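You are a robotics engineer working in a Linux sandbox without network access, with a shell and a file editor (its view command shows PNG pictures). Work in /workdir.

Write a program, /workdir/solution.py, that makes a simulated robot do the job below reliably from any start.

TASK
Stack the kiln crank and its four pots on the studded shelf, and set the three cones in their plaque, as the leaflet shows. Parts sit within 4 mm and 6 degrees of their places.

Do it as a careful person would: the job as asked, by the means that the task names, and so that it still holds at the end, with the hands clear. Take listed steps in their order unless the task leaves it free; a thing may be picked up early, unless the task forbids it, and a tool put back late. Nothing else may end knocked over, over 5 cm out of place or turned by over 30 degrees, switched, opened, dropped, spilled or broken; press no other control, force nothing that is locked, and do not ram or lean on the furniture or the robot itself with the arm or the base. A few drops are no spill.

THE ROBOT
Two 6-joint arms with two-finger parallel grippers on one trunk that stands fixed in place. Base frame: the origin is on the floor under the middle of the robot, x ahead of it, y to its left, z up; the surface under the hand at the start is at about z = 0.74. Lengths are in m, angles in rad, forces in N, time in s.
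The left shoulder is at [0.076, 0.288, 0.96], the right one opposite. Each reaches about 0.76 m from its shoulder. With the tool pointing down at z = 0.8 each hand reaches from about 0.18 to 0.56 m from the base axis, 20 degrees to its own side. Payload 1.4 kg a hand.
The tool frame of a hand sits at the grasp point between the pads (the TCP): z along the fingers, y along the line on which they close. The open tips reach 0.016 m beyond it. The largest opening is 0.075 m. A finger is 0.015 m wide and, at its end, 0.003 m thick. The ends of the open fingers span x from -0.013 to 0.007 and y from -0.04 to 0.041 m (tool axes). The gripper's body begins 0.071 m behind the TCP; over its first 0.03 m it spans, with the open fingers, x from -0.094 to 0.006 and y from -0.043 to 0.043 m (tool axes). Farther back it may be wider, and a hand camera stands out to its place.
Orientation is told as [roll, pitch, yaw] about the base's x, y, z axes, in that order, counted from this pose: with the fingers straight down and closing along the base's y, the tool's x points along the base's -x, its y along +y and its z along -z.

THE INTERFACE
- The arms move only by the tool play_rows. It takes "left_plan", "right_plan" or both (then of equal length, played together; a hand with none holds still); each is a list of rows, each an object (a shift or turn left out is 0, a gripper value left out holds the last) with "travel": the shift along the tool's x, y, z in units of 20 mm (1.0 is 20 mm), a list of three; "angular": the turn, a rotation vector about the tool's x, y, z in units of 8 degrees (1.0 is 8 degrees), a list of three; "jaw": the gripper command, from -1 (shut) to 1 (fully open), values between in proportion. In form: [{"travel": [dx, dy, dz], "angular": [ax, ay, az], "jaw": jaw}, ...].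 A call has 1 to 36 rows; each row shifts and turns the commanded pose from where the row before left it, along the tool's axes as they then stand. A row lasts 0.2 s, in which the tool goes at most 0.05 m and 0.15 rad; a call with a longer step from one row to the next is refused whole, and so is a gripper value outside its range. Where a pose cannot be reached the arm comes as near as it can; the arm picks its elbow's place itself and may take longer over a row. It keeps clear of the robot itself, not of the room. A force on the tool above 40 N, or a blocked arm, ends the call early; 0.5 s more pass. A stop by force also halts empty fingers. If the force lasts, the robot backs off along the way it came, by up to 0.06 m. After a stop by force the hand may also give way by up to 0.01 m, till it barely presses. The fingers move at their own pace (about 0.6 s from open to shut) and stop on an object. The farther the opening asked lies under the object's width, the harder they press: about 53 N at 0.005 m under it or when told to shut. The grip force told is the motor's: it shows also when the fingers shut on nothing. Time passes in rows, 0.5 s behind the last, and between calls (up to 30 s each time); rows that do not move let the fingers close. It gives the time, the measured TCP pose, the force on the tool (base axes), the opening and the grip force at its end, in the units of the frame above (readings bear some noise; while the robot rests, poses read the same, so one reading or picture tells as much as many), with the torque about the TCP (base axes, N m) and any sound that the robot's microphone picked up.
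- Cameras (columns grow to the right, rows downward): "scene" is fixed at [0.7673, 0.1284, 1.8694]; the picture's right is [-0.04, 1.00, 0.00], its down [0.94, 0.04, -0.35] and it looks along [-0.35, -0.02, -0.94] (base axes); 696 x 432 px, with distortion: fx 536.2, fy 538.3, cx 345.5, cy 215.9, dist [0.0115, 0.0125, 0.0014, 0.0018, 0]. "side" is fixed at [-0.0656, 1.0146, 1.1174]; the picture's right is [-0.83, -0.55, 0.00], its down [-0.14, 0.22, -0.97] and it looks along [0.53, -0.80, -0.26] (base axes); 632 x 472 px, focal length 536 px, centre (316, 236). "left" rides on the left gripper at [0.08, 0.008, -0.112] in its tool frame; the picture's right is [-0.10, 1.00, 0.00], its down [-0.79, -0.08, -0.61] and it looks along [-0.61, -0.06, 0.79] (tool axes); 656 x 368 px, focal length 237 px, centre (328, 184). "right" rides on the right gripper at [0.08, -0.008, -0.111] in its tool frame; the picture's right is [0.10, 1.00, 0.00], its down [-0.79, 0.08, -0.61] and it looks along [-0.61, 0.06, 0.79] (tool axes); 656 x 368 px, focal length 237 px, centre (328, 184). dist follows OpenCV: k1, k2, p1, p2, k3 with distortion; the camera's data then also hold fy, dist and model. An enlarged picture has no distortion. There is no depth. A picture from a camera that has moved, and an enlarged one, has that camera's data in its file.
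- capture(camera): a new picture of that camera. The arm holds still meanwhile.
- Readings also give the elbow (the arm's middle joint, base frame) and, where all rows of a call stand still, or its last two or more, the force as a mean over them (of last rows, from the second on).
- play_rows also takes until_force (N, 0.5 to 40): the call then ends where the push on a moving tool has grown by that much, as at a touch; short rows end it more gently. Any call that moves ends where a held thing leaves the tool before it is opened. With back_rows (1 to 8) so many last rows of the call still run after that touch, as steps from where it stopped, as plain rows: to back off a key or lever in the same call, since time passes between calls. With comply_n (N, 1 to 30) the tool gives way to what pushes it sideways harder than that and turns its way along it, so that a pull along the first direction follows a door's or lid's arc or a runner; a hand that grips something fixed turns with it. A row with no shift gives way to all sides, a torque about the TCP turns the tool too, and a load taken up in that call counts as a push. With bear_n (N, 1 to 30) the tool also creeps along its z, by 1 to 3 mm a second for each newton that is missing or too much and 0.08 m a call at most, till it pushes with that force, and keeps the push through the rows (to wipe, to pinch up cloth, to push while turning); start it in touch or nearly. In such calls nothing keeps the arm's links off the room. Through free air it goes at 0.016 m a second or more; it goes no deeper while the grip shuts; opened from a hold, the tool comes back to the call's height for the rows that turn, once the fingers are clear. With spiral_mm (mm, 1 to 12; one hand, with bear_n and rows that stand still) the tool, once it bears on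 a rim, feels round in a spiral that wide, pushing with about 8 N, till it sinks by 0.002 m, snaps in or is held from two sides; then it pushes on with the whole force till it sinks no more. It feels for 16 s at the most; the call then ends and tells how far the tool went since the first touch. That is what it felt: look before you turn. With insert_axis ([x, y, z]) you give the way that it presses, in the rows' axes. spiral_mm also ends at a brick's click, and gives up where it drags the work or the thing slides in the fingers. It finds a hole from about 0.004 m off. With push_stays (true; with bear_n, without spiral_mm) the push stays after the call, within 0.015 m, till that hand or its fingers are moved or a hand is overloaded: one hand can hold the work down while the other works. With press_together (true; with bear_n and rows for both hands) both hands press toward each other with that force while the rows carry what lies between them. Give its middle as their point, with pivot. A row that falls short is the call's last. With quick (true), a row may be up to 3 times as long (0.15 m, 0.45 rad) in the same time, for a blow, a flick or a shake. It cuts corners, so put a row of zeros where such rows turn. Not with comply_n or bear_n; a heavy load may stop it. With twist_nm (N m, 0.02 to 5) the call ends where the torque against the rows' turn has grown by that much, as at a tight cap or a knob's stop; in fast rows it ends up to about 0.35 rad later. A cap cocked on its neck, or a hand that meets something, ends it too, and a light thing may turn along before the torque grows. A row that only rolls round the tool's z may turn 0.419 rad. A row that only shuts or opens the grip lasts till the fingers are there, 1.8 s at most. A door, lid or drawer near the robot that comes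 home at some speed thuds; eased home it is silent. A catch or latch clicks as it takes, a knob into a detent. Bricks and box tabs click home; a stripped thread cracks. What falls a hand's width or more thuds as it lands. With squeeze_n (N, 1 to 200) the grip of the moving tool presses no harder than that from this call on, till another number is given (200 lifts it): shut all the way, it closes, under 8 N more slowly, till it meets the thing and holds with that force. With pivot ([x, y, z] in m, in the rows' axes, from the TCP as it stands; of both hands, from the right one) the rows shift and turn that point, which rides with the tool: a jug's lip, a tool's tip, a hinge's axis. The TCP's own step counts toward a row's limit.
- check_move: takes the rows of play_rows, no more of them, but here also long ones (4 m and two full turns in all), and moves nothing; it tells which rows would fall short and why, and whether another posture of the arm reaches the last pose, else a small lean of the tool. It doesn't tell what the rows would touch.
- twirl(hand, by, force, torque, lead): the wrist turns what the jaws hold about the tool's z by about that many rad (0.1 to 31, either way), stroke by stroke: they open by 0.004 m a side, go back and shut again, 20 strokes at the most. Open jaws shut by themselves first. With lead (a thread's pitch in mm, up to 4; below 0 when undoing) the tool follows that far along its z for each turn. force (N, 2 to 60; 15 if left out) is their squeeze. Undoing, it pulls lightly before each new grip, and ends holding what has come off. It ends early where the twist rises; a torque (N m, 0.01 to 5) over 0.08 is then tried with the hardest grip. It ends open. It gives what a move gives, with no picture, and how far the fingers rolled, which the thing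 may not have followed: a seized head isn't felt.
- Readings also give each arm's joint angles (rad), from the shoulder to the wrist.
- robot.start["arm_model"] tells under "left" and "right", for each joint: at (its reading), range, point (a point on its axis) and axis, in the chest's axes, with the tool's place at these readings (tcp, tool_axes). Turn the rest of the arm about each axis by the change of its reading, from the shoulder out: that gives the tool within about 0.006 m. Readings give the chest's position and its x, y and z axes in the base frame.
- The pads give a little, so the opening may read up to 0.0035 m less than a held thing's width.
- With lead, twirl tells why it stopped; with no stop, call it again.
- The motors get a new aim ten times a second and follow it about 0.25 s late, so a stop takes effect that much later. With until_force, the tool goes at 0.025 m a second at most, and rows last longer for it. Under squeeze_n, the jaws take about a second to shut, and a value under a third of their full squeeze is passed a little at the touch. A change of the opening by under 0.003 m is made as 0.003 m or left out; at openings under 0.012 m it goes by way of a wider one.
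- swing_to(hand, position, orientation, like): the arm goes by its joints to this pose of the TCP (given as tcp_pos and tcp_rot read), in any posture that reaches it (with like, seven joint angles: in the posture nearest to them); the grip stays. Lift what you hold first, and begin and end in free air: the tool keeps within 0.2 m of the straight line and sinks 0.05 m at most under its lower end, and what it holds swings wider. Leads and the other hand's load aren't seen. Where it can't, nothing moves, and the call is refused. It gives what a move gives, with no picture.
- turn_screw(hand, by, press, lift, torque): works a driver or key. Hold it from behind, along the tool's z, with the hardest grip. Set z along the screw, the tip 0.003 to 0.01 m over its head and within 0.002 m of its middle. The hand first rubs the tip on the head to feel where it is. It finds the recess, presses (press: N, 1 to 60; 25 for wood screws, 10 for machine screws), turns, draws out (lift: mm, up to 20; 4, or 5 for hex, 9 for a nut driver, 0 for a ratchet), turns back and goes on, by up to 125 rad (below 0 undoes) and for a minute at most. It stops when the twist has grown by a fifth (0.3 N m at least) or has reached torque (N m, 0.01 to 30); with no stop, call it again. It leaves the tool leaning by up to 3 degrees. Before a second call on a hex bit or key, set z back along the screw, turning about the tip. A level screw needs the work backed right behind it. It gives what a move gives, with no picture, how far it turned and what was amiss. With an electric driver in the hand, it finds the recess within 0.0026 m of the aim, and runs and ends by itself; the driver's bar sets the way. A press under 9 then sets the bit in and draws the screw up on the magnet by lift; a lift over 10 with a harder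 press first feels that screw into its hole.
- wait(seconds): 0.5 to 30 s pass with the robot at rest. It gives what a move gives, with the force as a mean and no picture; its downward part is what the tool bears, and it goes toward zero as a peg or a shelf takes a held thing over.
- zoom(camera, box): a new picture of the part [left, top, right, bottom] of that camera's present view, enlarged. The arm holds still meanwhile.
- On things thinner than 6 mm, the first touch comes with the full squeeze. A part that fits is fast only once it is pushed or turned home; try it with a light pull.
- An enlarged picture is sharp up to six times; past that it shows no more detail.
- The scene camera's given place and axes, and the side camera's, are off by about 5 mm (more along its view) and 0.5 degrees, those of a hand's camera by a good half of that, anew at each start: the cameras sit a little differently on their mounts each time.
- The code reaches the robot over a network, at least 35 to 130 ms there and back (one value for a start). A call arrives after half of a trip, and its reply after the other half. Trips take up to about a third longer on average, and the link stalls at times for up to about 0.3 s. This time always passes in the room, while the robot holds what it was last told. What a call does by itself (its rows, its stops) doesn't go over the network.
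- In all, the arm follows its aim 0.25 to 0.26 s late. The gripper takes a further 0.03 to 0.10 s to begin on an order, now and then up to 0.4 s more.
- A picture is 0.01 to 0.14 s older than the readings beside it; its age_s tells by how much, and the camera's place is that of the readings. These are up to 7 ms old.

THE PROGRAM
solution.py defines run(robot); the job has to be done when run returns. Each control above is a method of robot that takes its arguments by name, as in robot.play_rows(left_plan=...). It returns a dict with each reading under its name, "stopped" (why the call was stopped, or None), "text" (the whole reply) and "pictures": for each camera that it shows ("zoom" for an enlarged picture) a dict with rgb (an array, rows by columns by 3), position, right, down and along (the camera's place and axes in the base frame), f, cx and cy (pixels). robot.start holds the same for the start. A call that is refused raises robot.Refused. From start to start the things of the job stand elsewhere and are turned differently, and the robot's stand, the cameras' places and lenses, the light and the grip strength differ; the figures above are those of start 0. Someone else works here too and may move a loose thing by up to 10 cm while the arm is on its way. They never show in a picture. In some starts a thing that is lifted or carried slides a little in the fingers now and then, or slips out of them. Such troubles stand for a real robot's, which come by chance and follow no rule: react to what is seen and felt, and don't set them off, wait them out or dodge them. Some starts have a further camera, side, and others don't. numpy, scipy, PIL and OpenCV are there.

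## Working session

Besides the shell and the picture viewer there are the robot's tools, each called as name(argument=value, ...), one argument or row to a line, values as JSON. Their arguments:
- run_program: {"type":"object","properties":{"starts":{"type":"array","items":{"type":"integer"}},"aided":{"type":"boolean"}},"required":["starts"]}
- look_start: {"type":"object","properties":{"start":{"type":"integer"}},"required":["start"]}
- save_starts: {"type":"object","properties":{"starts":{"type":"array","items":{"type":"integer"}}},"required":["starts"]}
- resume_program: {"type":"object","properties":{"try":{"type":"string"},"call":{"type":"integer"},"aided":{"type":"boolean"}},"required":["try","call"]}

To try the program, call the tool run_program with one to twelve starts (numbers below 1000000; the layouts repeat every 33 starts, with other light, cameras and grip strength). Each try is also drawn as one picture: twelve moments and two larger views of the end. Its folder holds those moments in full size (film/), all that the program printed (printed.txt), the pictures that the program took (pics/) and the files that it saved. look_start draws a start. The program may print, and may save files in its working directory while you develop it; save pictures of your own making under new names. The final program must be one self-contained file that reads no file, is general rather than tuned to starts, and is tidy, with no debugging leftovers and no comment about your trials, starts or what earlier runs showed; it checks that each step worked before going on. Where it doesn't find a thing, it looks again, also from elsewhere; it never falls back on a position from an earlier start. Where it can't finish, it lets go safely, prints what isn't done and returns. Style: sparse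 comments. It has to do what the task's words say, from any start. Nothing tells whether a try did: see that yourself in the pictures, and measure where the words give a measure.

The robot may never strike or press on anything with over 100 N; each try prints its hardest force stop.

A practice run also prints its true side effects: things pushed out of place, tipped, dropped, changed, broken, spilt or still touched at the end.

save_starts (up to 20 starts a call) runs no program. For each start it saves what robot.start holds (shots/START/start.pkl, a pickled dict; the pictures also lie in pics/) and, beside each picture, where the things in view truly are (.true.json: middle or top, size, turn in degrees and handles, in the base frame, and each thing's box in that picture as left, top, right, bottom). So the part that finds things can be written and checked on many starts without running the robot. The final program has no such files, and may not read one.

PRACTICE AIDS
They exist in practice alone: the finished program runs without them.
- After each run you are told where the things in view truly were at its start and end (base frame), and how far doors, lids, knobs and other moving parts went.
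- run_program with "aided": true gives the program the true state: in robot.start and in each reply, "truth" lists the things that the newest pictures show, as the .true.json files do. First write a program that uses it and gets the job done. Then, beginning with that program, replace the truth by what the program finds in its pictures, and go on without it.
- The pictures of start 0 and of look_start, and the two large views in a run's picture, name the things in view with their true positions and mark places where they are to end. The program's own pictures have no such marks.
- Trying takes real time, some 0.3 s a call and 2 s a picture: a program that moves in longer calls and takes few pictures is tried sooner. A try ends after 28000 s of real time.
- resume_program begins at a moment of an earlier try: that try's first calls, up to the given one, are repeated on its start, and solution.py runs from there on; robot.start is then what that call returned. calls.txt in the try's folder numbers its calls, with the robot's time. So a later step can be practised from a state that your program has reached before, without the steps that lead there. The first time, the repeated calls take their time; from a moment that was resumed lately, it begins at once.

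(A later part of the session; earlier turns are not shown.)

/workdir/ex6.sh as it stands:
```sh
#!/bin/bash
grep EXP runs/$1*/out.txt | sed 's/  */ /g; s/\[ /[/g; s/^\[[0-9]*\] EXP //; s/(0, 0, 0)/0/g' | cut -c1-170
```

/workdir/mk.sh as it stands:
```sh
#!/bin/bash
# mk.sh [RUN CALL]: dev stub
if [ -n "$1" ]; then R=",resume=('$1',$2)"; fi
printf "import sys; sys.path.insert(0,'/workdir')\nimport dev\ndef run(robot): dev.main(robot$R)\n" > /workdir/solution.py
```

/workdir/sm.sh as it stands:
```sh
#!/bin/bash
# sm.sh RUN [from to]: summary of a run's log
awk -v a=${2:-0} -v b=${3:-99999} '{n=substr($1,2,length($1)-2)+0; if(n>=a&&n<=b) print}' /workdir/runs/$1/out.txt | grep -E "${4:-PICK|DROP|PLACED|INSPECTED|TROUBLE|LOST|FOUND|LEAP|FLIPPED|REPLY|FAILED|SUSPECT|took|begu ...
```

```bash
cd /workdir; ./sm.sh 027_start16 250 2000 | cut -c1-150 | head -90; echo; ./sm.sh 027_start25 0 2000 "TROUBLE|LOST|FOUND|SUSP" | cut -c1-150; ./ex6.sh 027_start25 | sed 's/lift 0 //; s/snap/sn/' | grep -n "" | grep -E "RATT|EXPL|grip" | cut -c1-220;  ./ex6.sh 027_start25 | wc -l; ./ex6.sh 027_start16 | wc -l
```

```text
[277] PLACED short [1.1 -0.2 0. ] vs shelf [0.4 73.8 98. ] yaw -0.0 t=548
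[277] PICK short left [474.4 -73.6 740. ] -> [530.9 93.8 838. ] tilt 35 pt [0. 0. 26.] cost 0.0+0.1
[307] PLACED short [0.8 0.3 0. ] vs shelf [62.6 -35.5 98. ] yaw 0.0 t=602
[307] PICK short left [326.9 -260.4 740. ] -> [523.1 218.5 838. ] tilt 46 pt [0. 0. 26.] cost 0.0+0.0
[336] PLACED short [1.1 0.1 0. ] vs shelf [-62.2 -35.1 98. ] yaw -0.0 t=667
[336] PICK setter left [553. 361.2 740. ] -> [563.5 158.8 878. ] tilt 41 pt [0. 44. 6.] cost 0.0+0.0
[380] TROUBLE the setter has slipped out
[381] LOST setter [567.9 154.6 894.2]
[383] look l [0. -0. 0. -0. -0. -0.] 0.24/77 SUSPECT [('short', '0.24/77')] 1s
[393] FOUND setter [563.9 160.5 894.2] lean 1
[395] look l [0.5 0.2 0.4 -1.1 1. 0.8] 0.90/1156 SUSPECT [('short', '0.00/0'), ('pink', '0.00/0')] 1s
[397] look l [-0. 0.2 0.2 -0.9 0. 0.2] 0.67/1611 SUSPECT [('setter', '0.16/245'), ('short', '0.00/5'), ('pink', '0.30/201')] 4s
[397] LOST pink [564.4 157.7 838. ]
[399] look l [0.1 0.2 0.3 -0. -0.2 -0.3] 0.56/1063 SUSPECT [('setter', '0.17/318'), ('short', '0.47/46')] 2s
[399] LOST setter [563.9 160.5 894.2]
[402] look l [0.3 0.2 0.7 -0.1 -0.4 0.2] 0.69/894 SUSPECT [('short', '0.26/66')] 2s
[402] LOST short [635.3 163.5 838. ]
[407] FOUND short [613. -127.5 752.4] lean 90
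[419] TROUBLE no arm can bring a pink part to its place
[432] FOUND setter [563.9 160.5 894.2] lean 1
[434] look l [-0.1 -0.3 -0.1 0.2 0.4 -0.1] 0.85/1305 SUSPECT [('short', '0.88/6'), ('short', '0.09/16')] 2s
[435] FOUND pink [675.1 291.7 784.1] lean 90
[437] look l [0.1 0.4 0.1 0.4 0.2 0.5] 0.86/1328 SUSPECT [('short', '0.78/7'), ('short', '0.17/16')] 1s
[439] look l [0.1 -0.2 1. 0.6 0.5 0.2] 0.71/835 SUSPECT [('short', '0.54/112'), ('short', '0.35/11'), ('setter', '0.17/179')] 4s
[441] look l [-0.2 -0.1 0. -0.1 -0.2 -0.5] 0.69/1368 SUSPECT [('short', '0.57/10'), ('pink', '0.12/88'), ('setter', '0.35/273')] 3s
[441] LOST setter [558.6 160.9 894.2]
[443] look l [-0.2 -0.5 0.3 -0.1 0.4 -1.9] 0.80/1099 SUSPECT [('short', '0.29/19'), ('pink', '0.23/50')] 2s
[446] look l [0.2 -0.1 -0.1 -0.1 -0.1 -0. ] 0.88/1215 SUSPECT [('short', '0.16/16')] 1s
[446] LOST short [615.3 -125.8 752.4]
[451] FOUND short [582.7 -78.3 740. ] lean 0
[455] look r [-0. -0.4 0.4 0.2 -0. -0. ] 0.80/441 SUSPECT [('short', '0.07/75')] 1s
[457] look r [0.5 0.1 0.3 -0.6 0.5 -2.2] 0.86/788 SUSPECT [('short', '0.09/49')] 2s
[459] look r [0.4 -0.2 0.3 -0.1 -1.7 -0.9] 0.82/729 SUSPECT [('short', '0.05/52')] 2s
[459] LOST short [582.7 -78.3 740. ]
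[460] FOUND short [615.5 53.6 850.4] lean 90
[460] PICK pink left [674.1 291.2 784.1] -> [357. 520.5 740. ] tilt 30 pt [0. 0. 15.] cost 0.3+0.2
[467] look l [0.6 -1.2 0.4 3.2 -1.5 -1.4] 0.46/1712 pink [0. 0. 0. 0. 0. 0.] 0.10/767 SUSPECT [('pink', '0.10/767')] 5s
[467] TROUBLE the pink is not where it was
[470] look l [0.3 0.1 0.1 -0.2 0.1 -0. ] 0.64/1037 SUSPECT [('short', '0.25/50'), ('pink', '0.18/98')] 2s
[470] LOST pink [674.1 291.2 784.1]
[482] FOUND setter [564. 160.6 894.2] lean 1
[484] look l [0.2 -0.3 0.4 -0.2 -0.1 0.5] 0.84/997 SUSPECT [('short', '0.27/40'), ('setter', '0.24/58')] 2s
[484] LOST short [615.7 53.9 850.4]
[489] look l [-0.1 0. -0.1 -0.4 0.1 1. ] 0.73/1502 SUSPECT [('setter', '0.14/190')] 3s
[489] LOST setter [564. 160.6 894.2]
[490] FOUND short [612.3 -123.9 752.4] lean 90
[509] TROUBLE no arm can bring a pink part to its place
[523] FOUND setter [563.9 160.6 894.2] lean 1
[526] look r [0.1 0.2 -0.1 -0.9 0.5 -0.7] 0.89/711 SUSPECT [('short', '0.13/25')] 1s
[531] look l [-0.4 -0.9 -0. 0.7 0.1 -1.3] 0.90/1111 SUSPECT [('short', '0.02/13')] 2s
[533] look l [0. -0. 0.1 0.2 0.1 1.2] 0.74/1514 SUSPECT [('setter', '0.14/190'), ('short', '0.97/9')] 3s
[535] look l [-0.2 -0.2 0.5 0.2 -0.1 -0.1] 0.75/1119 SUSPECT [('setter', '0.16/177'), ('short', '0.52/12')] 2s
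[535] LOST setter [561.9 159.7 894.2]
[539] look l [-0.1 0.4 -0.1 -0.8 0.1 0.1] 0.72/858 SUSPECT [('short', '0.01/12')] 1s
[541] look l [0.1 -0.1 0.1 0.2 -0.3 0.5] 0.92/502 SUSPECT [('short', '0.67/13')] 1s
[543] look l [-0.4 -0.8 0.5 -0.7 0.5 -0.7] 0.90/1088 SUSPECT [('short', '0.23/13')] 1s
[545] look l [-0. -0.3 0.3 -0.3 -0.4 0. ] 0.90/502 SUSPECT [('short', '0.54/9')] 1s
[547] look l [-0.3 0.1 -0.2 0.3 0.3 -0.1] 0.90/504 SUSPECT [('short', '0.59/8')] 1s
[549] look l [-0.1 -0.1 0. -0.1 -0. -0.4] 0.91/502 SUSPECT [('short', '0.60/8')] 1s
[549] PICK short right [611.6 -122.9 752.4] -> [457. -159.5 752.1] tilt 138 pt [0. 0. 18.] cost 9.4+0.7
[566] look r [0.1 0.1 0.3 0.2 -0.1 -0. ] 0.14/618 short [-0.2 -0.2 -0.1 -0.6 0.7 1.1] 0.09/207 SUSPECT [('short', '0.05/362')] 4s
[566] TROUBLE the short is not where it was
[569] look r [-0.3 0.2 -0.4 -0. 0.1 0.1] 0.28/259 short [-0.1 -0. 0.3 0.7 1.1 0.3] 0.10/62 SUSPECT [('short', '0.11/142')] 1s
[580] FOUND setter [564. 160.8 894.2] lean 1
[583] look l [0. 0. -0. 0.8 0.3 0.2] 0.84/1101 SUSPECT [('short', '0.08/54')] 2s
[583] LOST short [609.2 -121.3 740. ]
[588] look l [-0. -0. -0.1 0.2 0. 0.3] 0.73/1456 SUSPECT [('setter', '0.10/192')] 2s
[589] FOUND short [714.2 90.9 768.4] lean 90
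[591] look l [0.3 0.1 0.3 -0.2 0.4 0. ] 0.79/1009 SUSPECT [('setter', '0.34/87')] 2s
[591] LOST setter [561.4 162.7 894.2]
[592] FOUND pink [632. 147.1 784.1] lean 90
[625] look r [-0. -0.1 0.1 -0.4 0.2 -0.8] 0.63/1679 short [0. 0. 0. 0. 0. 0.] 0.09/268 SUSPECT [('short', '0.09/268')] 6s
[625] TROUBLE the short is not where it was
[628] look r [0.1 0.4 -0.2 -0.8 -0.2 -0.2] 0.76/1009 SUSPECT [('short', '0.18/39')] 2s
[640] LOST short [471.1 -145.6 752.1]
[641] FOUND setter [564.2 160.7 894.2] lean 1
[644] look l [0.4 -0.2 0. 1. -0.1 0.1] 0.86/1062 SUSPECT [('short', '0.03/39')] 1s
[646] FOUND short [470.7 -149.8 740. ] lean 0
[648] look l [-0.2 -0.1 0.3 0.1 0.4 -0.8] 0.77/1056 SUSPECT [('short', '0.21/4')] 2s
[650] look l [-0.1 -0. 0.1 -1. 0. 0.4] 0.71/1177 SUSPECT [('short', '0.24/16')] 2s
[652] look l [-0.2 0. 0.4 0.2 -0.1 0.1] 0.73/1061 SUSPECT [('short', '0.16/51')] 2s
[652] LOST short [712.5 90.1 768.4]
[653] FOUND short [644.7 44.5 756. ] lean 0
[653] PICK setter left [556.2 158.1 894.2] -> [519.5 570.5 740. ] tilt 28 pt [0. 44. 6.] cost 0.1+0.0
[657] look l [0.3 0.7 -0.1 -0.9 -0.1 0.4] 0.51/2415 setter [0. 0. 0. 0. 0. 0.] 0.13/784 SUSPECT [('setter', '0.13/784')] 7s
[657] TROUBLE the setter is not where it was
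[660] look l [-0.1 0.4 0.2 0.5 -0.2 0.3] 0.62/712 SUSPECT [('setter', '0.36/252')] 4s
[660] LOST setter [560.6 161.4 894.2]
[671] FOUND setter [564.2 160.7 894.2] lean 1
[674] look l [0.4 -0.2 0.4 -0.7 0.1 0.5] 0.85/1263 SUSPECT [('short', '0.10/49')] 3s

[209] look l [0. 0.1 0.3 -0.2 -0.1 0.3] 0.53/2018 pink [0. 0. 0. 0. 0. 0.] 0.32/795 SUSPECT [('pink', '0.32/795')] 4s
[209] TROUBLE the pink is not where it was
20:19 H3 RATTLE e [0.9 1. 2.5] z 2 t0 pil 111 sn [-10 -6 -14] jump [-2.4 0.7 1.3] Fz -1.6 down 0 open (46, 140, 11) (1, 8, 1) 0 0 0 530 [(13, 48, 7), (0, 19, 0), (0
21:[537] EXPLODED
21
2
```

```bash
cd /workdir && ./ex6.sh 027_start16; cat stk.py; python stk.py 027_start16 356 384 | cut -c1-200; ./ex6.sh 027_start25 | sed 's/lift 0 //; s/snap/sn/' | cut -c1-130;  python stk.py 027_start25 526 537 | cut -c1-200
```

```text
0 P2 e [-0.4 0.3 0. ] z 0 t1 pil 000 snap [0 0 0] jump [-0.1 -0. -0.3] Fz -0.3 lift 0 down 0 open 0 362 [0, 0, 0]
1 H3 RATTLE e [1.3 -0.3 6.4] z 7 t1 pil 000 snap [-2 0 -7] jump [1. -0.5 1. ] Fz -1.2 lift 0 down 0 open (32, 79, 7) 0 0 0 0 371 [(0, 1, 1), 0, 0]
# stk.py RUN a b: true stack parts call by call (changes only)
import sys; from dev import read_log,run_dir; from truth import NAMES; import numpy as np
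run=sys.argv[1]; a,b=map(int,sys.argv[2:4]); last=None
for i,(n,kw,r) in enumerate(read_log(run_dir(run)+'/log.pkl',())):
    if i>b: break
    if i<a or not r.get('truth'): continue
    s=' '.join('%s%s/%d%s'%(NAMES[t['name']][:2],','.join('%d'%round(v*1000) for v in t['centre']),t['yaw'],'t%d'%t['tilt'] if t['tilt'] else '') for t in r['truth'] if t['centre'][2]>0.795)
    if s!=last: print(i,r.get('time',''),s)
    last=s
356 531.6 ta632,166,801/25 ta529,95,801/60 ta520,220,801/-125 pi562,159,853/-99 sh529,96,868/72 se578,162,907/-85t1 sh521,220,868/-126 sh633,166,868/136 se550,174,832/34
357 532.6 ta632,166,801/25 ta529,95,801/60 ta520,220,801/-125 pi562,159,853/-99 sh529,96,868/72 se579,162,907/-85t1 sh521,220,868/-126 sh633,166,868/136 se550,174,832/34
359 533.9 ta632,166,801/25 ta529,95,801/60 ta520,220,801/-125 pi562,159,853/-99 sh529,96,868/72 se578,161,892/-86t1 sh521,220,868/-126t1 sh633,166,868/136 se550,174,832/34
360 535.3 ta632,166,801/25 ta529,95,801/60 ta520,220,801/-125 pi562,159,853/-99 sh529,96,868/72 se578,162,885/-85t1 sh521,220,868/-126 sh633,166,868/136 se550,174,832/34
361 536.6 ta632,166,801/25 ta529,95,801/60 ta520,220,801/-125 pi562,159,853/-99 sh529,96,868/72 se578,161,884/-85t1 sh520,220,868/-126 sh633,165,868/136 se550,174,832/34
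362 538.0 ta632,166,801/25 ta529,95,801/60 ta520,220,801/-125 pi562,159,853/-99 sh529,96,868/72 se578,161,884/-85 sh521,220,868/-126 sh633,166,868/136 se550,174,832/34
368 542.1 ta632,166,801/25 ta529,95,801/60 ta520,220,801/-125 pi562,159,853/-99 sh529,96,868/72 se578,161,891/-85 sh521,220,868/-126 sh633,166,868/136 se550,174,832/34
369 543.1 ta632,166,801/25 ta529,95,801/60 ta520,220,801/-125 pi562,159,853/-99 sh529,96,868/72 se579,162,893/-85t1 sh521,220,868/-126 sh633,166,868/136 se550,174,832/34
370 544.3 ta632,166,801/25 ta529,95,801/60 ta520,220,801/-125 pi562,159,853/-99 sh530,96,868/72 se580,161,891/-85t1 sh521,220,868/-126 sh633,166,868/136 se550,174,832/34
371 545.2 ta632,166,801/39 ta529,95,801/68 ta521,220,801/-135t1 pi565,165,853/-109 sh530,95,868/79t2 se580,160,886/-85t1 sh523,219,869/-131t2 sh634,164,869/70t3 se551,174,832/34
372  ta631,166,801/39 ta528,95,801/68 ta521,220,801/-135 pi564,166,853/-109 sh529,95,868/79 se578,161,884/-85 sh521,220,868/-131 sh631,166,868/69 se550,175,832/34
373  ta632,166,801/39 ta528,95,801/68 ta521,220,801/-135 pi564,166,853/-109 sh529,95,868/79 se578,161,884/-85 sh521,220,868/-131 sh631,166,868/69 se550,175,832/34
375 547.8 ta632,166,801/39 ta528,95,801/68 ta521,220,801/-135 pi564,166,853/-109 sh529,95,868/79 se578,161,884/-86 sh521,220,868/-131 sh631,166,868/69 se550,175,832/34
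0 P2 e [0.1 -0.8 -0.5] z 0 t0 pil 000 sn [0 0 0] jump [-0.7 0.8 -1.4] Fz 3.5 down 0 open 0 335 [0, 0, 0]
1 H3 e [0.9 0.2 2.6] z 2 t0 pil 000 sn [0 0 -2] jump [1.9 -0.7 -0.4] Fz 0.0 down 0 open 0 347 [0, 0, 0]
2 P2 e [-1.2 0.9 -0.1] z 0 t0 pil 000 sn [0 0 0] jump [-0.3 0.1 -1.3] Fz 2.8 down 0 open 0 358 [0, 0, 0]
3 P2 e [0.7 0.6 -0.2] z 1 t0 pil 000 sn [-1 0 -1] jump [0.2 0.5 -0.5] Fz 1.9 down (0, 2, 0) open (0, 17, 1) 370 [0, 0, 0]
4 H3 e [0.1 -1.7 4.3] z 4 t0 pil 000 sn [0 0 -4] jump [0.4 -0.1 0.3] Fz -1.4 down 0 open 0 381 [0, 0, 0]
5 P2 e [-1.5 0.8 -0.2] z 0 t0 pil 000 sn [0 0 0] jump [0.8 -0.3 0.2] Fz 0.4 down 0 open 0 392 [0, 0, 0]
6 P2 e [-1.4 -0.9 -0.2] z 0 t0 pil 000 sn [0 0 0] jump [-3. 1.1 -5.4] Fz 0.1 down (0, 0, 1) open (0, 0, 1) 403 [0, 0, 0]
7 H3 e [-1.7 -0.2 2.9] z 3 t0 pil 000 sn [0 0 -3] jump [0.7 -0.7 0.8] Fz -0.9 down 0 open 0 413 [0, 0, 0]
8 P2 e [-0.8 -0.6 0.1] z 0 t0 pil 000 sn [0 0 0] jump [-0. 0. -0.1] Fz -0.3 down 0 open 0 423 [0, 0, 0]
9 P2 e [-0.1 1. 0.2] z 0 t0 pil 000 sn [0 0 0] jump [-0.2 -0.1 -0.2] Fz 3.6 down 0 open 0 434 [0, 0, 0]
10 H3 e [0.5 1. 2.4] z 2 t0 pil 111 sn [-1 -1 -2] jump [-0.1 0.1 -0.1] Fz -1.5 down 0 open 0 443 [0, 0, 0]
11 P2 e [-0.3 -0.1 0.1] z 0 t0 pil 000 sn [0 0 0] jump [0.1 0.7 -0.4] Fz 2.2 down (0, 1, 0) open 0 454 [0, 0, 0]
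12 P2 e [0.9 -0.3 -0.2] z 0 t0 pil 000 sn [0 0 0] jump [-0.5 -0.1 0.4] Fz 6.1 down 0 open 0 464 [0, 0, 0]
13 H3 e [-0.4 -0.8 4.3] z 4 t0 pil 000 sn [0 0 -4] jump [1.3 -0.4 -0.3] Fz -0.9 down 0 open 0 472 [0, 0, 0]
14 P2 e [-0.7 0.3 0. ] z 0 t0 pil 000 sn [0 0 0] jump [-0.4 0.1 0.3] Fz 3.5 down 0 open 0 482 [0, 0, 0]
15 P2 e [-0.6 -0.1 0.3] z 0 t0 pil 000 sn [0 0 0] jump [0. -0. -0.] Fz 2.3 lift (0, 1, 0) down (0, 1, 0) open 0 492 [0, 0, 0]
16 H3 e [0. 0.6 3.2] z 3 t0 pil 000 sn [0 0 -3] jump [0.6 0.6 0. ] Fz -1.5 down 0 open 0 500 [0, 0, 0]
17 P2 e [-0.2 0.5 -0.4] z 0 t0 pil 000 sn [0 0 0] jump [0.4 -0.2 -0.3] Fz 1.5 lift (0, 1, 0) down 0 open 0 511 [0, 0, 0]
18 P2 e [0.2 -0.1 0.3] z 0 t0 pil 000 sn [0 0 0] jump [0.2 0. -0.1] Fz 0.8 down 0 open 0 520 [0, 0, 0]
19 H3 RATTLE e [0.9 1. 2.5] z 2 t0 pil 111 sn [-10 -6 -14] jump [-2.4 0.7 1.3] Fz -1.6 down 0 open (46, 140, 11) (1, 8, 1) 0 0 0 5
[537] EXPLODED
526 713.8 ta439,99,801/130 ta546,163,801/114 ta439,224,801/31 se492,162,832/-89 pi474,162,853/-96 sh438,225,868/-85t1 sh546,164,868/2 sh439,100,868/67 se465,149,895/151
527 714.8 ta439,99,801/130 ta546,163,801/114 ta439,224,801/31 se492,162,832/-89 pi474,162,853/-96 sh438,225,868/-85t1 sh546,164,868/2t1 sh439,100,868/67 se466,149,894/151
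528 715.8 ta439,99,801/130 ta546,163,801/114 ta439,224,801/31 se492,162,832/-89 pi474,162,853/-96 sh438,225,868/-85t1 sh546,164,868/2t1 sh439,101,868/67 se466,149,893/151
529 717.0 ta439,99,801/130 ta546,163,801/114 ta439,224,801/31 se492,162,832/-89 pi474,162,853/-96 sh438,225,868/-85t1 sh547,165,868/2t1 sh439,101,868/67t1 se466,149,886/151
530 718.0 ta441,98,801/118t1 ta546,163,802/95t2 ta440,225,808/37t1 se495,161,835/-90t4 pi468,170,859/-79t5 sh441,222,878/-95t5 sh539,144,874/-23t18 se456,142,878/140t18
531  ta440,100,801/117 ta546,164,801/97t1 ta437,224,801/47t1 se492,165,832/-89 pi471,173,853/-81 sh441,225,877/-71t11 sh541,148,870/1t26 se456,144,872/141t23
532  ta440,100,801/117 ta546,164,801/97 ta437,224,801/47 se492,164,832/-89 pi471,173,853/-82 sh440,222,869/-87t7 sh541,148,870/2t25 se456,143,872/141t23
533  ta440,100,801/117 ta546,164,801/97 ta437,224,801/47 se492,164,832/-89 pi471,173,853/-82 sh439,224,869/-88t4 sh541,148,870/2t25 se456,143,872/141t23
534 719.8 ta440,100,801/117 ta546,164,801/97 ta437,224,801/46 se492,164,832/-89 pi472,174,853/-80 sh438,224,868/-86 sh547,163,868/8t1 se467,147,875/151t14
```

```bash
cd /workdir && ls && wc -l src/* && cat mk.sh && cat src/job.py
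```

```text
__pycache__
acc.py
ba.py
ba2.py
ba3.py
bak
build.py
cal1.py
cal2.py
cal3.py
cal4.py
cal5.py
calls.py
col.py
col2.py
col3.py
cone1.py
crop.py
dbg1.py
det1.py
dev.py
devlib.py
drift.py
drops.py
ed.py
ex.sh
ex6.py
ex6.sh
exp1.py
exp2.py
exp3.py
exp4.py
exp5.py
exp6.py
falltest.py
final.py
fing.py
fing2.py
fit8.py
fit8b.py
furn.py
furn2.py
furn3.py
furn4.py
grip0.py
inhand.py
inhand2.py
keep.py
lag1.py
lag2.py
lag3.py
lay.py
mapdraw.py
maps.py
meas0.py
mk.sh
montage.py
mos.py
moves.py
numfit.py
offline1.py
ortho0.py
out.txt
over.py
pics
pics.py
plantest.py
plantest2.py
potmove.py
prior.py
rat2.py
rattle.py
rel.py
runs
sagdata.py
sagfit.py
sagfit2.py
sagfit3.py
sagfit4.py
shots
sm.sh
solution.py
src
start0
state.py
stitch.py
stk.py
surv.py
t.py
tmp
truth.py
viz.py
y1.py
y2.py
      0 src/__pycache__
    294 src/arm.py
    142 src/find.py
    471 src/job.py
    117 src/kin.py
    229 src/plan.py
    141 src/room.py
    302 src/shapes.py
    321 src/sight.py
    334 src/vision.py
   2351 totalwc: src/__pycache__: Is a directory
```

```bash
cd /workdir && cat mk.sh; cat src/job.py
```

```text
#!/bin/bash
# mk.sh [RUN CALL]: dev stub
if [ -n "$1" ]; then R=",resume=('$1',$2)"; fi
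printf "import sys; sys.path.insert(0,'/workdir')\nimport dev\ndef run(robot): dev.main(robot$R)\n" > /workdir/solution.py
from sight import *
from contextlib import suppress

GUIDES = {'tall': 0.0082, 'short': 0.0084, 'setter': PEG, **dict.fromkeys(CONES, 0.0159 - SOCKET)}
LEVELS = (('blue', 'tall', 0.07), ('pink', 'short', 0.04), ('green', 'short', 0.04))
PLAQUE_AT = (0, -0.1025, SHELF_TOP)


def sits(body, goal, slack):
    """Whether a body stands in a place."""
    off = body.p - goal.p
    turn = wrap(body.yaw - goal.yaw, PERIODS[body.kind]) if body.kind in PERIODS else 0
    return math.hypot(*off[:2]) < slack and abs(off[2]) < 0.002 and body.lean < 0.08 and abs(turn) < 25 * slack


def leaflet(room, studs, skip):
    """The leaflet's places up to its first unfinished level, each with the part that fills it or None."""
    shelf, steps = room.one('shelf'), []
    if shelf is None:
        return [(Body('shelf', SHAPES['shelf'], TABLE * UP), None)]

    def step(kind, places, R):
        goals = [Body(kind, SHAPES[kind], p, R) for p in places]
        there = [(b, 0.01 if room.over(b, skip) else 0.006) for b in room.all(kind) if b not in skip]
        parts = [next((b for b, slack in there if sits(b, g, slack)), None) for g in goals]
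        steps.extend(zip(goals, parts))
        return all(parts) and parts

    z, hub, pegs = SHELF_TOP, shelf.p, shelf.at(studs)
    for pot, pillar, height in LEVELS:
        potted = step(pot, [toward((hub + shelf.p) / 2, shelf.at(z * UP), 0)], shelf.R)
        pillars = step(pillar, [toward(p, shelf.at(s + z * UP), 0.0006) for p, s in zip(pegs, studs)], shelf.R)
        if not (potted and pillars):
            return steps
        z, pegs = z + height, np.array([b.at(height * UP) for b in pillars])
        turn = sum(np.cross(s, shelf.local(p))[2] for p, s in zip(pegs, studs)) / (3 * RING ** 2)
        setter = step('setter', [toward(pegs.mean(0), shelf.at(z * UP), 0.0004)], shelf.R @ rz(turn))
        if not setter:
            return steps
        z, hub = z + PLATE, setter[0].p
    if step('yellow', [toward((hub + shelf.p) / 2, shelf.at(z * UP), 0)], shelf.R):
        for plaque in step('plaque', [shelf.at(PLAQUE_AT)], shelf.R) or ():
            for kind, at in zip(CONES, SOCKETS['plaque']):
                step(kind, [plaque.at(at)], plaque.R)
    return steps


class Job:
    def __init__(self, robot):
        self.arms = [Arm(robot, hand) for hand in SIDE]
        self.sight = Sight(robot, self.arms)
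        self.room = self.sight.room
        self.robot, self.busy, self.move, self.studs = robot, self.arms[0], None, None
        self.rests, self.unfound, self.shunned, self.placed = {}, {}, [], []
        self.amiss, self.shaken = set(), set()

    def other(self, arm):
        return self.arms[arm is self.arms[0]]

    def park(self, arm):
        """Takes an arm aside, out of the scene camera's way."""
        if arm not in self.rests:
            eye = self.sight.eye.p
            rays = lifted(spots_in(self.room.area, 0.03), TABLE) - eye
            rays /= np.linalg.norm(rays, axis=1)[:, None]

            def shade(q):
                balls = arm.balls(q[None], OPEN)[1][0, 2 * len(PADS) - 3:]
                off = balls[:, :3] - eye
                near = (off ** 2).sum(1) - (rays @ off.T) ** 2 < (balls[:, 3] + 0.015) ** 2
                return near.any(1).mean() + 0.015 * np.linalg.norm(q - arm.q) + 0.1 * arm.pose(q)[0][0]

            self.rests[arm] = sorted((q for q in arm.havens() if q[0] * SIDE[arm.hand] > 0.3), key=shade)
        for q in self.rests[arm]:
            if np.abs(q - arm.q).max() < 0.06:
                return
            clear = self.room.sweep_gaps(arm, [q], arm.width, None)[1][0] > 0.019
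            path = clear and self.room.route(arm, q, self.other(arm), arm.width)
            if path:
                return arm.follow(path)
        raise Trouble(f'the {arm.hand} arm has no way out')

    def travel(self, arm, q):
        """Moves an arm to a posture if there is a free way."""
        self.park(self.other(arm))
        path = self.room.route(arm, q, self.other(arm), arm.width)
        if path:
            self.busy = arm
            arm.follow(path)
        return bool(path)

    def narrow(self, arm, width):
        """Brings the empty fingers closer together, where nothing stands between them."""
        wide = arm.width
        for q in [arm.q] + arm.detours(arm.q) + arm.havens():
            clear = self.room.sweep_gaps(arm, [q] * 5, np.linspace(width, wide, 5), None)[1].min() > 0.005
            if clear and (q is arm.q or self.travel(arm, q)):
                arm.grip(width)
                if arm.width < width + 0.004:
                    return
                arm.grip(wide)
                break
        raise Trouble(f'the {arm.hand} fingers are not free')

    def go(self, arm, q, width=None):
        """Brings an arm to a posture, and its empty fingers to an opening."""
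        self.park(self.other(arm))
        self.busy = arm
        if width is not None and width < arm.width - 0.002:
            self.narrow(arm, width)
        if not self.travel(arm, q):
            raise Trouble(f'the {arm.hand} arm has no free way')
        if width is not None and width > arm.width + 0.002:
            arm.grip(width)

    def peer(self, arm, spots, weights):
        """Looks at points from a good place; returns the fit and how well each point was seen."""
        for q, seen in self.sight.vantages(arm, spots, weights)[:6]:
            if self.travel(arm, q):
                return self.sight.look(arm), seen
        return None, np.zeros(len(spots))

    def begin(self):
        """Maps the table and lets each arm find itself in that map."""
        sight, room = self.sight, self.room
        for arm in self.arms[::-1]:
            self.park(arm)
        sight.survey()
        spots = lifted(spots_in(room.area, 0.03), TABLE + 0.02)
        unseen = np.ones(len(spots))
        for arm in self.arms:
            sight.find_mount(arm)
            good = 0
            for _ in range(7):
                known = np.exp(-(cdist(spots, [b.p for b in room.bodies] + [[9, 9, 9]]) / 0.06) ** 2).sum(1)
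                fit, seen = self.peer(arm, spots, unseen * (0.3 + np.minimum(known, 2)))
                unseen *= 1 - (0.8 if fit else 0.4) * seen
                if fit:
                    sight.scan(fit.views[0], list(sight.missing()), blockers=fit.riders)
                    good += 1
                if good == 3:
                    break
            else:
                raise Trouble(f'the {arm.hand} camera shows nothing known')
        room.furnish(room.corner, np.mean([arm.x[PART['base']][:3] for arm in self.arms], 0))

    def review(self):
        """Looks for what is missing, and for what is not where it was."""
        sight, room = self.sight, self.room
        spots = lifted(spots_in(room.area, 0.025), TABLE + 0.02)
        unseen, against = np.ones(len(spots)), {}
        for attempt in range(12):
            if not sight.missing():
                sight.lost = []
            if not sight.suspects and sight.missing() in ({}, self.unfound):
                return
            suspects = list(sight.suspects)
            if attempt == 0:
                camera, fit = self.busy.hand, sight.look(self.busy)
            elif attempt == 1:
                for arm in (self.busy, self.other(self.busy)):
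                    self.park(arm)
                camera, fit = 'scene', sight.overview()
            else:
                hints = [b.p + 0.02 * UP for b in suspects]
                pts = np.vstack([spots] + hints)
                near = np.exp(-(cdist(spots, hints + [b.p for b in sight.lost] + [[9, 9, 9]]) / 0.12) ** 2).sum(1)
                weights = np.r_[unseen * (0.05 + near), [40] * len(hints)]
                arm = max((a for a in self.arms if a.held is None),
                          key=lambda a: weights @ np.exp(-(cdist(pts, [arm_root(a.hand)])[:, 0] / 0.4) ** 2))
                camera, (fit, seen) = arm.hand, self.peer(arm, pts, weights)
                unseen *= 1 - 0.8 * seen[:len(spots)]
            if fit:
                for body in suspects if attempt or fit.support()[0] > 0.4 else ():
                    share, count = fit.support([body])
                    against[body] = against.get(body, 0) + count * (count > 15 and share < 0.4)
                    if body in sight.suspects and against[body] > 65:
                        sight.lose(body)
                sight.hunt(camera, fit.views[0], fit.riders, sight.lost if attempt else [])
        sight.suspects.clear()
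        self.unfound = sight.missing()

    def check(self, arm, focus, target=None):
        """A close look that has to agree with the map."""
        fit = self.sight.look(arm, focus, target) or self.sight.look(arm, focus, target)
        if fit is None:
            raise Trouble(f'the {arm.hand} camera does not show what was expected')
        for body in self.sight.suspects:
            if np.linalg.norm(body.p - arm.tool()[0]) < 0.1 + body.shape.radius:
                raise Trouble(f'the {body.kind} is not where it was')
        return fit

    def pick(self, move):
        take, body, planned = move.take, move.body, move.body.copy()
        arm, grasp, up = take.arm, take.grasp, rise_for(body) * UP
        p, R = take.tool_at(body)
        self.go(arm, arm.joints(p + up, R), grasp.openings[0])

        def sight_on():
            body.doubt = standing_doubt(body, 0.002, 0.03)
            self.check(arm, [body], body)
            if np.linalg.norm(body.p - planned.p) > 0.005 or np.linalg.norm(log(body.R @ planned.R.T)) > 0.2:
                raise Trouble(f'the {body.kind} has shifted')
            return take.tool_at(body)

        p, R = sight_on()
        arm.shift(p + 0.7 * up, R)
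        arm.settle(p + 0.7 * up, R, 0.002, 0.005)
        arm.shift(p + 0.005 * UP, R)
        p, R = sight_on()
        arm.settle(p, R, 0.0012, 0.0012)
        arm.grip(0, grasp.squeeze)
        if abs(arm.width - grasp.width + 0.001) > 0.004:
            found = arm.width
            arm.grip(grasp.openings[0])
            raise Trouble(f'the fingers closed to {found:.3f} m on the {body.kind}')
        arm.hold(body)
        arm.centre(rz(take.spin) @ grasp.point, rz(take.spin) @ grasp.poses[1][1][:, 1])
        arm.bearing = True
        self.amiss.discard(body)
        arm.shift(arm.tool()[0] + up, R)
        self.check(arm, [body])

    def place(self, give, seat):
        arm, body, load, planned = give.arm, give.arm.held, give.arm.load, seat().p
        guide, aside = GUIDES.get(body.kind, 0.0) * (body.kind in CONES or not grounded(seat())), np.zeros(3)

        def over(height):
            goal = seat()
            return arm.tool_for(goal.p + height * UP + aside, goal.R @ rz(give.spin))

        def sight_on():
            for near in self.room.all(*SOCKETS, *CONES) if body.kind in CONES else ():
                near.doubt = np.maximum(near.doubt, standing_doubt(near, 0.001, 0.01))
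            self.check(arm, [body, seat()])
            if np.linalg.norm(arm.load[0] - load[0]) > 0.005 or np.linalg.norm(log(arm.load[1] @ load[1].T)) > 0.1:
                raise Trouble(f'the {body.kind} has slid in the fingers')
            if np.linalg.norm(seat().p - planned) > 0.008:
                raise Trouble(f'the place for the {body.kind} has shifted')

        def lower(attempt):
            for depth in (0.004, 0.006) if guide else ():
                arm.shift(*over(guide - depth), pace=0.15, gain=0)
                if body.p[2] - seat().p[2] > guide - depth + 0.0035 and (attempt < 3 or body.kind in CONES):
                    return False
            arm.shift(*over(0), pace=0.15, gain=0)
            if body.kind in PILLARS + CONES:
                for depth in (0.001, 0.002):
                    if body.p[2] - seat().p[2] > 0.0009:
                        arm.shift(*over(-depth), pace=0.15, gain=0)
            else:
                arm.bearing = False  # the hand would spring up if it let go of a weight
                arm.shift(*over(-0.002 if guide else -0.0007), pace=0.15, gain=0)
            off = body.p - seat().p
            if guide:
                return off[2] < (0.005 if body.kind in CONES else 0.002)
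            return off[2] < (0.007 if attempt else 0.002) and math.hypot(*off[:2]) < 0.0015 + 0.0004 * attempt

        self.go(arm, arm.joints(*over(RISE)))
        sight_on()
        hover = guide + (0.006 if body.kind == 'plaque' else 0.003)
        for attempt, beyond in enumerate((0, -0.0017, 0.0017, 0, -0.0033, 0.0033)):
            aside = unit((body.p - arm.eye().p) * [1, 1, 0]) * beyond * (guide > 0)
            arm.shift(*over(hover + 0.006))
            sight_on()
            loaded = arm.droop
            if arm.settle(*over(hover), 0.0007 if body.kind in CONES else 0.001, 0.0015, arm.load[0])[2] > -0.0025:
                loaded = arm.droop
            if lower(attempt):
                break
            arm.droop, arm.bearing = loaded, True
        else:
            raise Trouble(f'the {body.kind} does not go home')
        body.p[2], body.R = seat().p[2], levelled(body)
        arm.release(give.grasp.openings[1])
        body.doubt = standing_doubt(body, 0.0015, 0.02)
        self.placed.append(body)
        p, R = arm.tool()
        arm.shift(p + RISE * UP, R)
        self.check(arm, [body], body)

    def steps(self):
        shelf = self.room.one('shelf')
        if shelf is not None and self.studs is None:
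            self.studs = sorted(STUDS, key=lambda s: -shelf.at(s)[0])
        return leaflet(self.room, self.studs, [*self.sight.carried(), *self.amiss])

    def loose(self):
        """The placed parts that no peg or socket holds, each with whether it seems well within its tolerance."""
        found = {}
        for goal, part in self.steps():
            if part is not None and part.kind in (*POTS, 'plaque'):
                hemmed = (part not in self.placed[-1:]) + (len(self.room.over(part)) > 1)
                slack = 0.002 + 0.0004 * self.placed.count(part) + 0.0006 * hemmed
                found[part] = sits(part, goal, min(slack, 0.0036))
        return found

    def inspect(self, part):
        """Measures a placed part from close by; one that two looks find off its place is marked to be set anew."""
        spots, against = part.at(part.shape.corners * [1.1, 1.1, 0.95] + 0.002 * UP), 0

        def lookouts():
            if np.linalg.norm(self.busy.tool()[0] - part.p) < 0.12:
                yield self.busy
            found = [(seen.mean(), arm, q) for arm in self.arms for q, seen in self.sight.vantages(arm, spots, np.ones(len(spots)))]
            for _, arm, q in sorted(found, key=lambda f: -f[0])[:12:3]:
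                if self.travel(arm, q):
                    yield arm

        for arm in lookouts():
            part.doubt = standing_doubt(part, 0.002, 0.03)
            fit = self.sight.look(arm, [part], part)
            share, count = fit.support([part]) if fit else (0, 0)
            if count > 60:
                if share > 0.5 and self.loose().get(part):
                    return
                against += 1
                if against == 2:
                    return self.amiss.add(part)

    def refuges(self, body, near):
        """Places on the table near a point for the held part, turned as it was to be set down or as it was taken."""
        def far(spots):
            return 3 * np.linalg.norm(spots - near, axis=1)

        for like in sorted((self.move.goal, self.move.origin), key=grounded, reverse=True):
            yield from free_spots(self.room, body, far, levelled(like))

    def deliver(self, arm, index):
        """Sets the held part in its place in the leaflet, or else on the table to be taken anew."""
        body, move, goal = arm.held, self.move, self.steps()[index][0]
        grasp = move.take.grasp.as_held(arm.load)
        home = move.goal if grounded(move.goal) else move.origin

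        def seat():
            now = self.steps()
            if len(now) <= index:
                raise Trouble('the stack has come apart')
            return now[index][0]

        def options():
            if home is move.origin and goal.kind == body.kind and move.setbacks < 3:
                yield seat
            for spot in self.refuges(body, home.at(body.shape.height / 2 * UP)):
                yield lambda: self.room.socketed(spot)

        for option in options():
            for give in stances(self.room, arm, option(), [grasp], RISE, [body], True, 0.0).values():
                if option is seat and body.kind in ('setter', 'yellow'):
                    self.shaken.update(b for b in self.loose() if body.kind == 'yellow' or not self.room.over(b, [body]))
                return self.place(give, option)
        raise Trouble(f'there is no place for the {body.kind}')

    def advance(self):
        """Takes or sets one part toward the leaflet's next open place; returns False when there is none."""
        room, shelf = self.room, self.room.one('shelf')
        if shelf is None:
            raise Trouble('the shelf was not found')
        holder = next((arm for arm in self.arms if arm.held is not None), None)
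        for part, good in self.loose().items() if holder is None else ():
            if not good or part in self.shaken:
                self.shaken.discard(part)
                self.inspect(part)
        steps = self.steps()
        index = next((k for k, (_, part) in enumerate(steps) if part is None), None)
        if index is None:
            return False
        if holder:
            self.deliver(holder, index)
            return True
        goal, seated = steps[index][0], [part for _, part in steps]
        strays = [b for b in room.over(shelf) if b not in seated and b.kind not in ('plaque', *CONES)]
        top = max(strays, key=lambda b: b.p[2], default=None)
        fallen = [b for b in room.all(*FALLEN_GRASPS) if b.lean > FALLEN]
        bodies = [b for b in room.all(goal.kind) if b not in seated + fallen and not (b in self.amiss and room.over(b))]
        cones = [cone for b in room.all(goal.kind) for cone in room.cones_in(b)]
        aside = cones or [top] * (top not in [None] + bodies + fallen) + fallen
        self.move = next(filter(None, (plan_aside(room, self.arms, b) for b in aside)), None)
        if self.move is None and bodies and not cones:
            self.move = plan_move(room, self.arms, bodies, goal, self.shunned, self.placed)
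        if self.move is None:
            self.placed, self.amiss = [*self.amiss, *self.placed], set()
            raise Trouble(f'no arm can bring a {goal.kind} part to its place')
        self.pick(self.move)
        return True

    def recover(self):
        """After a setback: finds out what the hands hold, and lifts the busy one clear."""
        reply, self.unfound = self.robot.wait(seconds=1.5), {}
        for arm in self.arms:
            arm.read(reply)
            if arm.held is not None and arm.width < EMPTY:
                self.sight.lose(arm.held)
                arm.held = None
        if self.move is not None:
            self.move.setbacks += 1
            self.shunned = self.shunned[-3:] + [self.move.take]
        arm = self.busy
        p, R = arm.tool()
        for height in (0.08, 0.06, 0.04, 0.025) if p[2] < TABLE + 0.26 else ():
            path = arm.rough_joints(p + np.linspace(0, height, 7)[:, None] * UP, R)
            if within(path, 0.02).all():
                gaps = self.room.sweep_gaps(arm, path, arm.width, self.other(arm))[1]
                if gaps.min() > min(gaps[0] - 0.002, 0.002):
                    return arm.shift(p + height * UP, R)

    def confirm(self):
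        """A last look from above, with the hands clear."""
        for arm in (self.busy, self.other(self.busy)):
            self.park(arm)
        self.sight.overview()
        self.review()
        return self.unfinished() is None

    def unfinished(self):
        """The kind of the first part that is not in its place."""
        return next((goal.kind for goal, part in self.steps() if part is None), None)

    def work(self):
        """Goes on till the job is done, or till setbacks pile up with no headway."""
        begun, troubled, setbacks, furthest = False, False, 0, 0
        for _ in range(160):
            try:
                if troubled:
                    troubled = False
                    self.recover()
                if not begun:
                    self.begin()
                    begun = True
                self.review()
                if not self.advance() and self.confirm():
                    return
                seated = sum(part is not None for _, part in self.steps())
                setbacks, furthest = setbacks * (seated <= furthest), max(furthest, seated)
            except Trouble as trouble:
                print('Setback:', trouble)
                troubled, setbacks = True, setbacks + 1
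                if setbacks > 10:
                    return

    def let_go(self, arm):
        """Leaves what a hand still holds on the nearest clear spot, or else on whatever lies below."""
        body = arm.held
        grasp = self.move.take.grasp.as_held(arm.load)
        for spot in self.refuges(body, body.p):
            for give in stances(self.room, arm, spot, [grasp], RISE, [body], True, 0.0).values():
                with suppress(Trouble):
                    self.place(give, lambda: self.room.socketed(spot))
                if arm.held is None:
                    return
        with suppress(Trouble):
            p, R = arm.tool()
            arm.shift(p - (body.at(body.shape.corners)[:, 2].min() - TABLE) * UP, R, pace=0.15, until_force=6)
        arm.release(grasp.openings[0])

    def finish(self):
        """Empties the hands and takes them clear."""
        for arm in (self.busy, self.other(self.busy)):
            with suppress(Trouble):
                if arm.held is not None:
                    self.let_go(arm)
            with suppress(Trouble):
                self.park(arm)


def run(robot):
    job = Job(robot)
    job.work()
    job.finish()
    kind = job.unfinished()
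    print(f'Not done: the {kind} part is not in its place, nor what follows it in the leaflet.' if kind else 'Done.')
```

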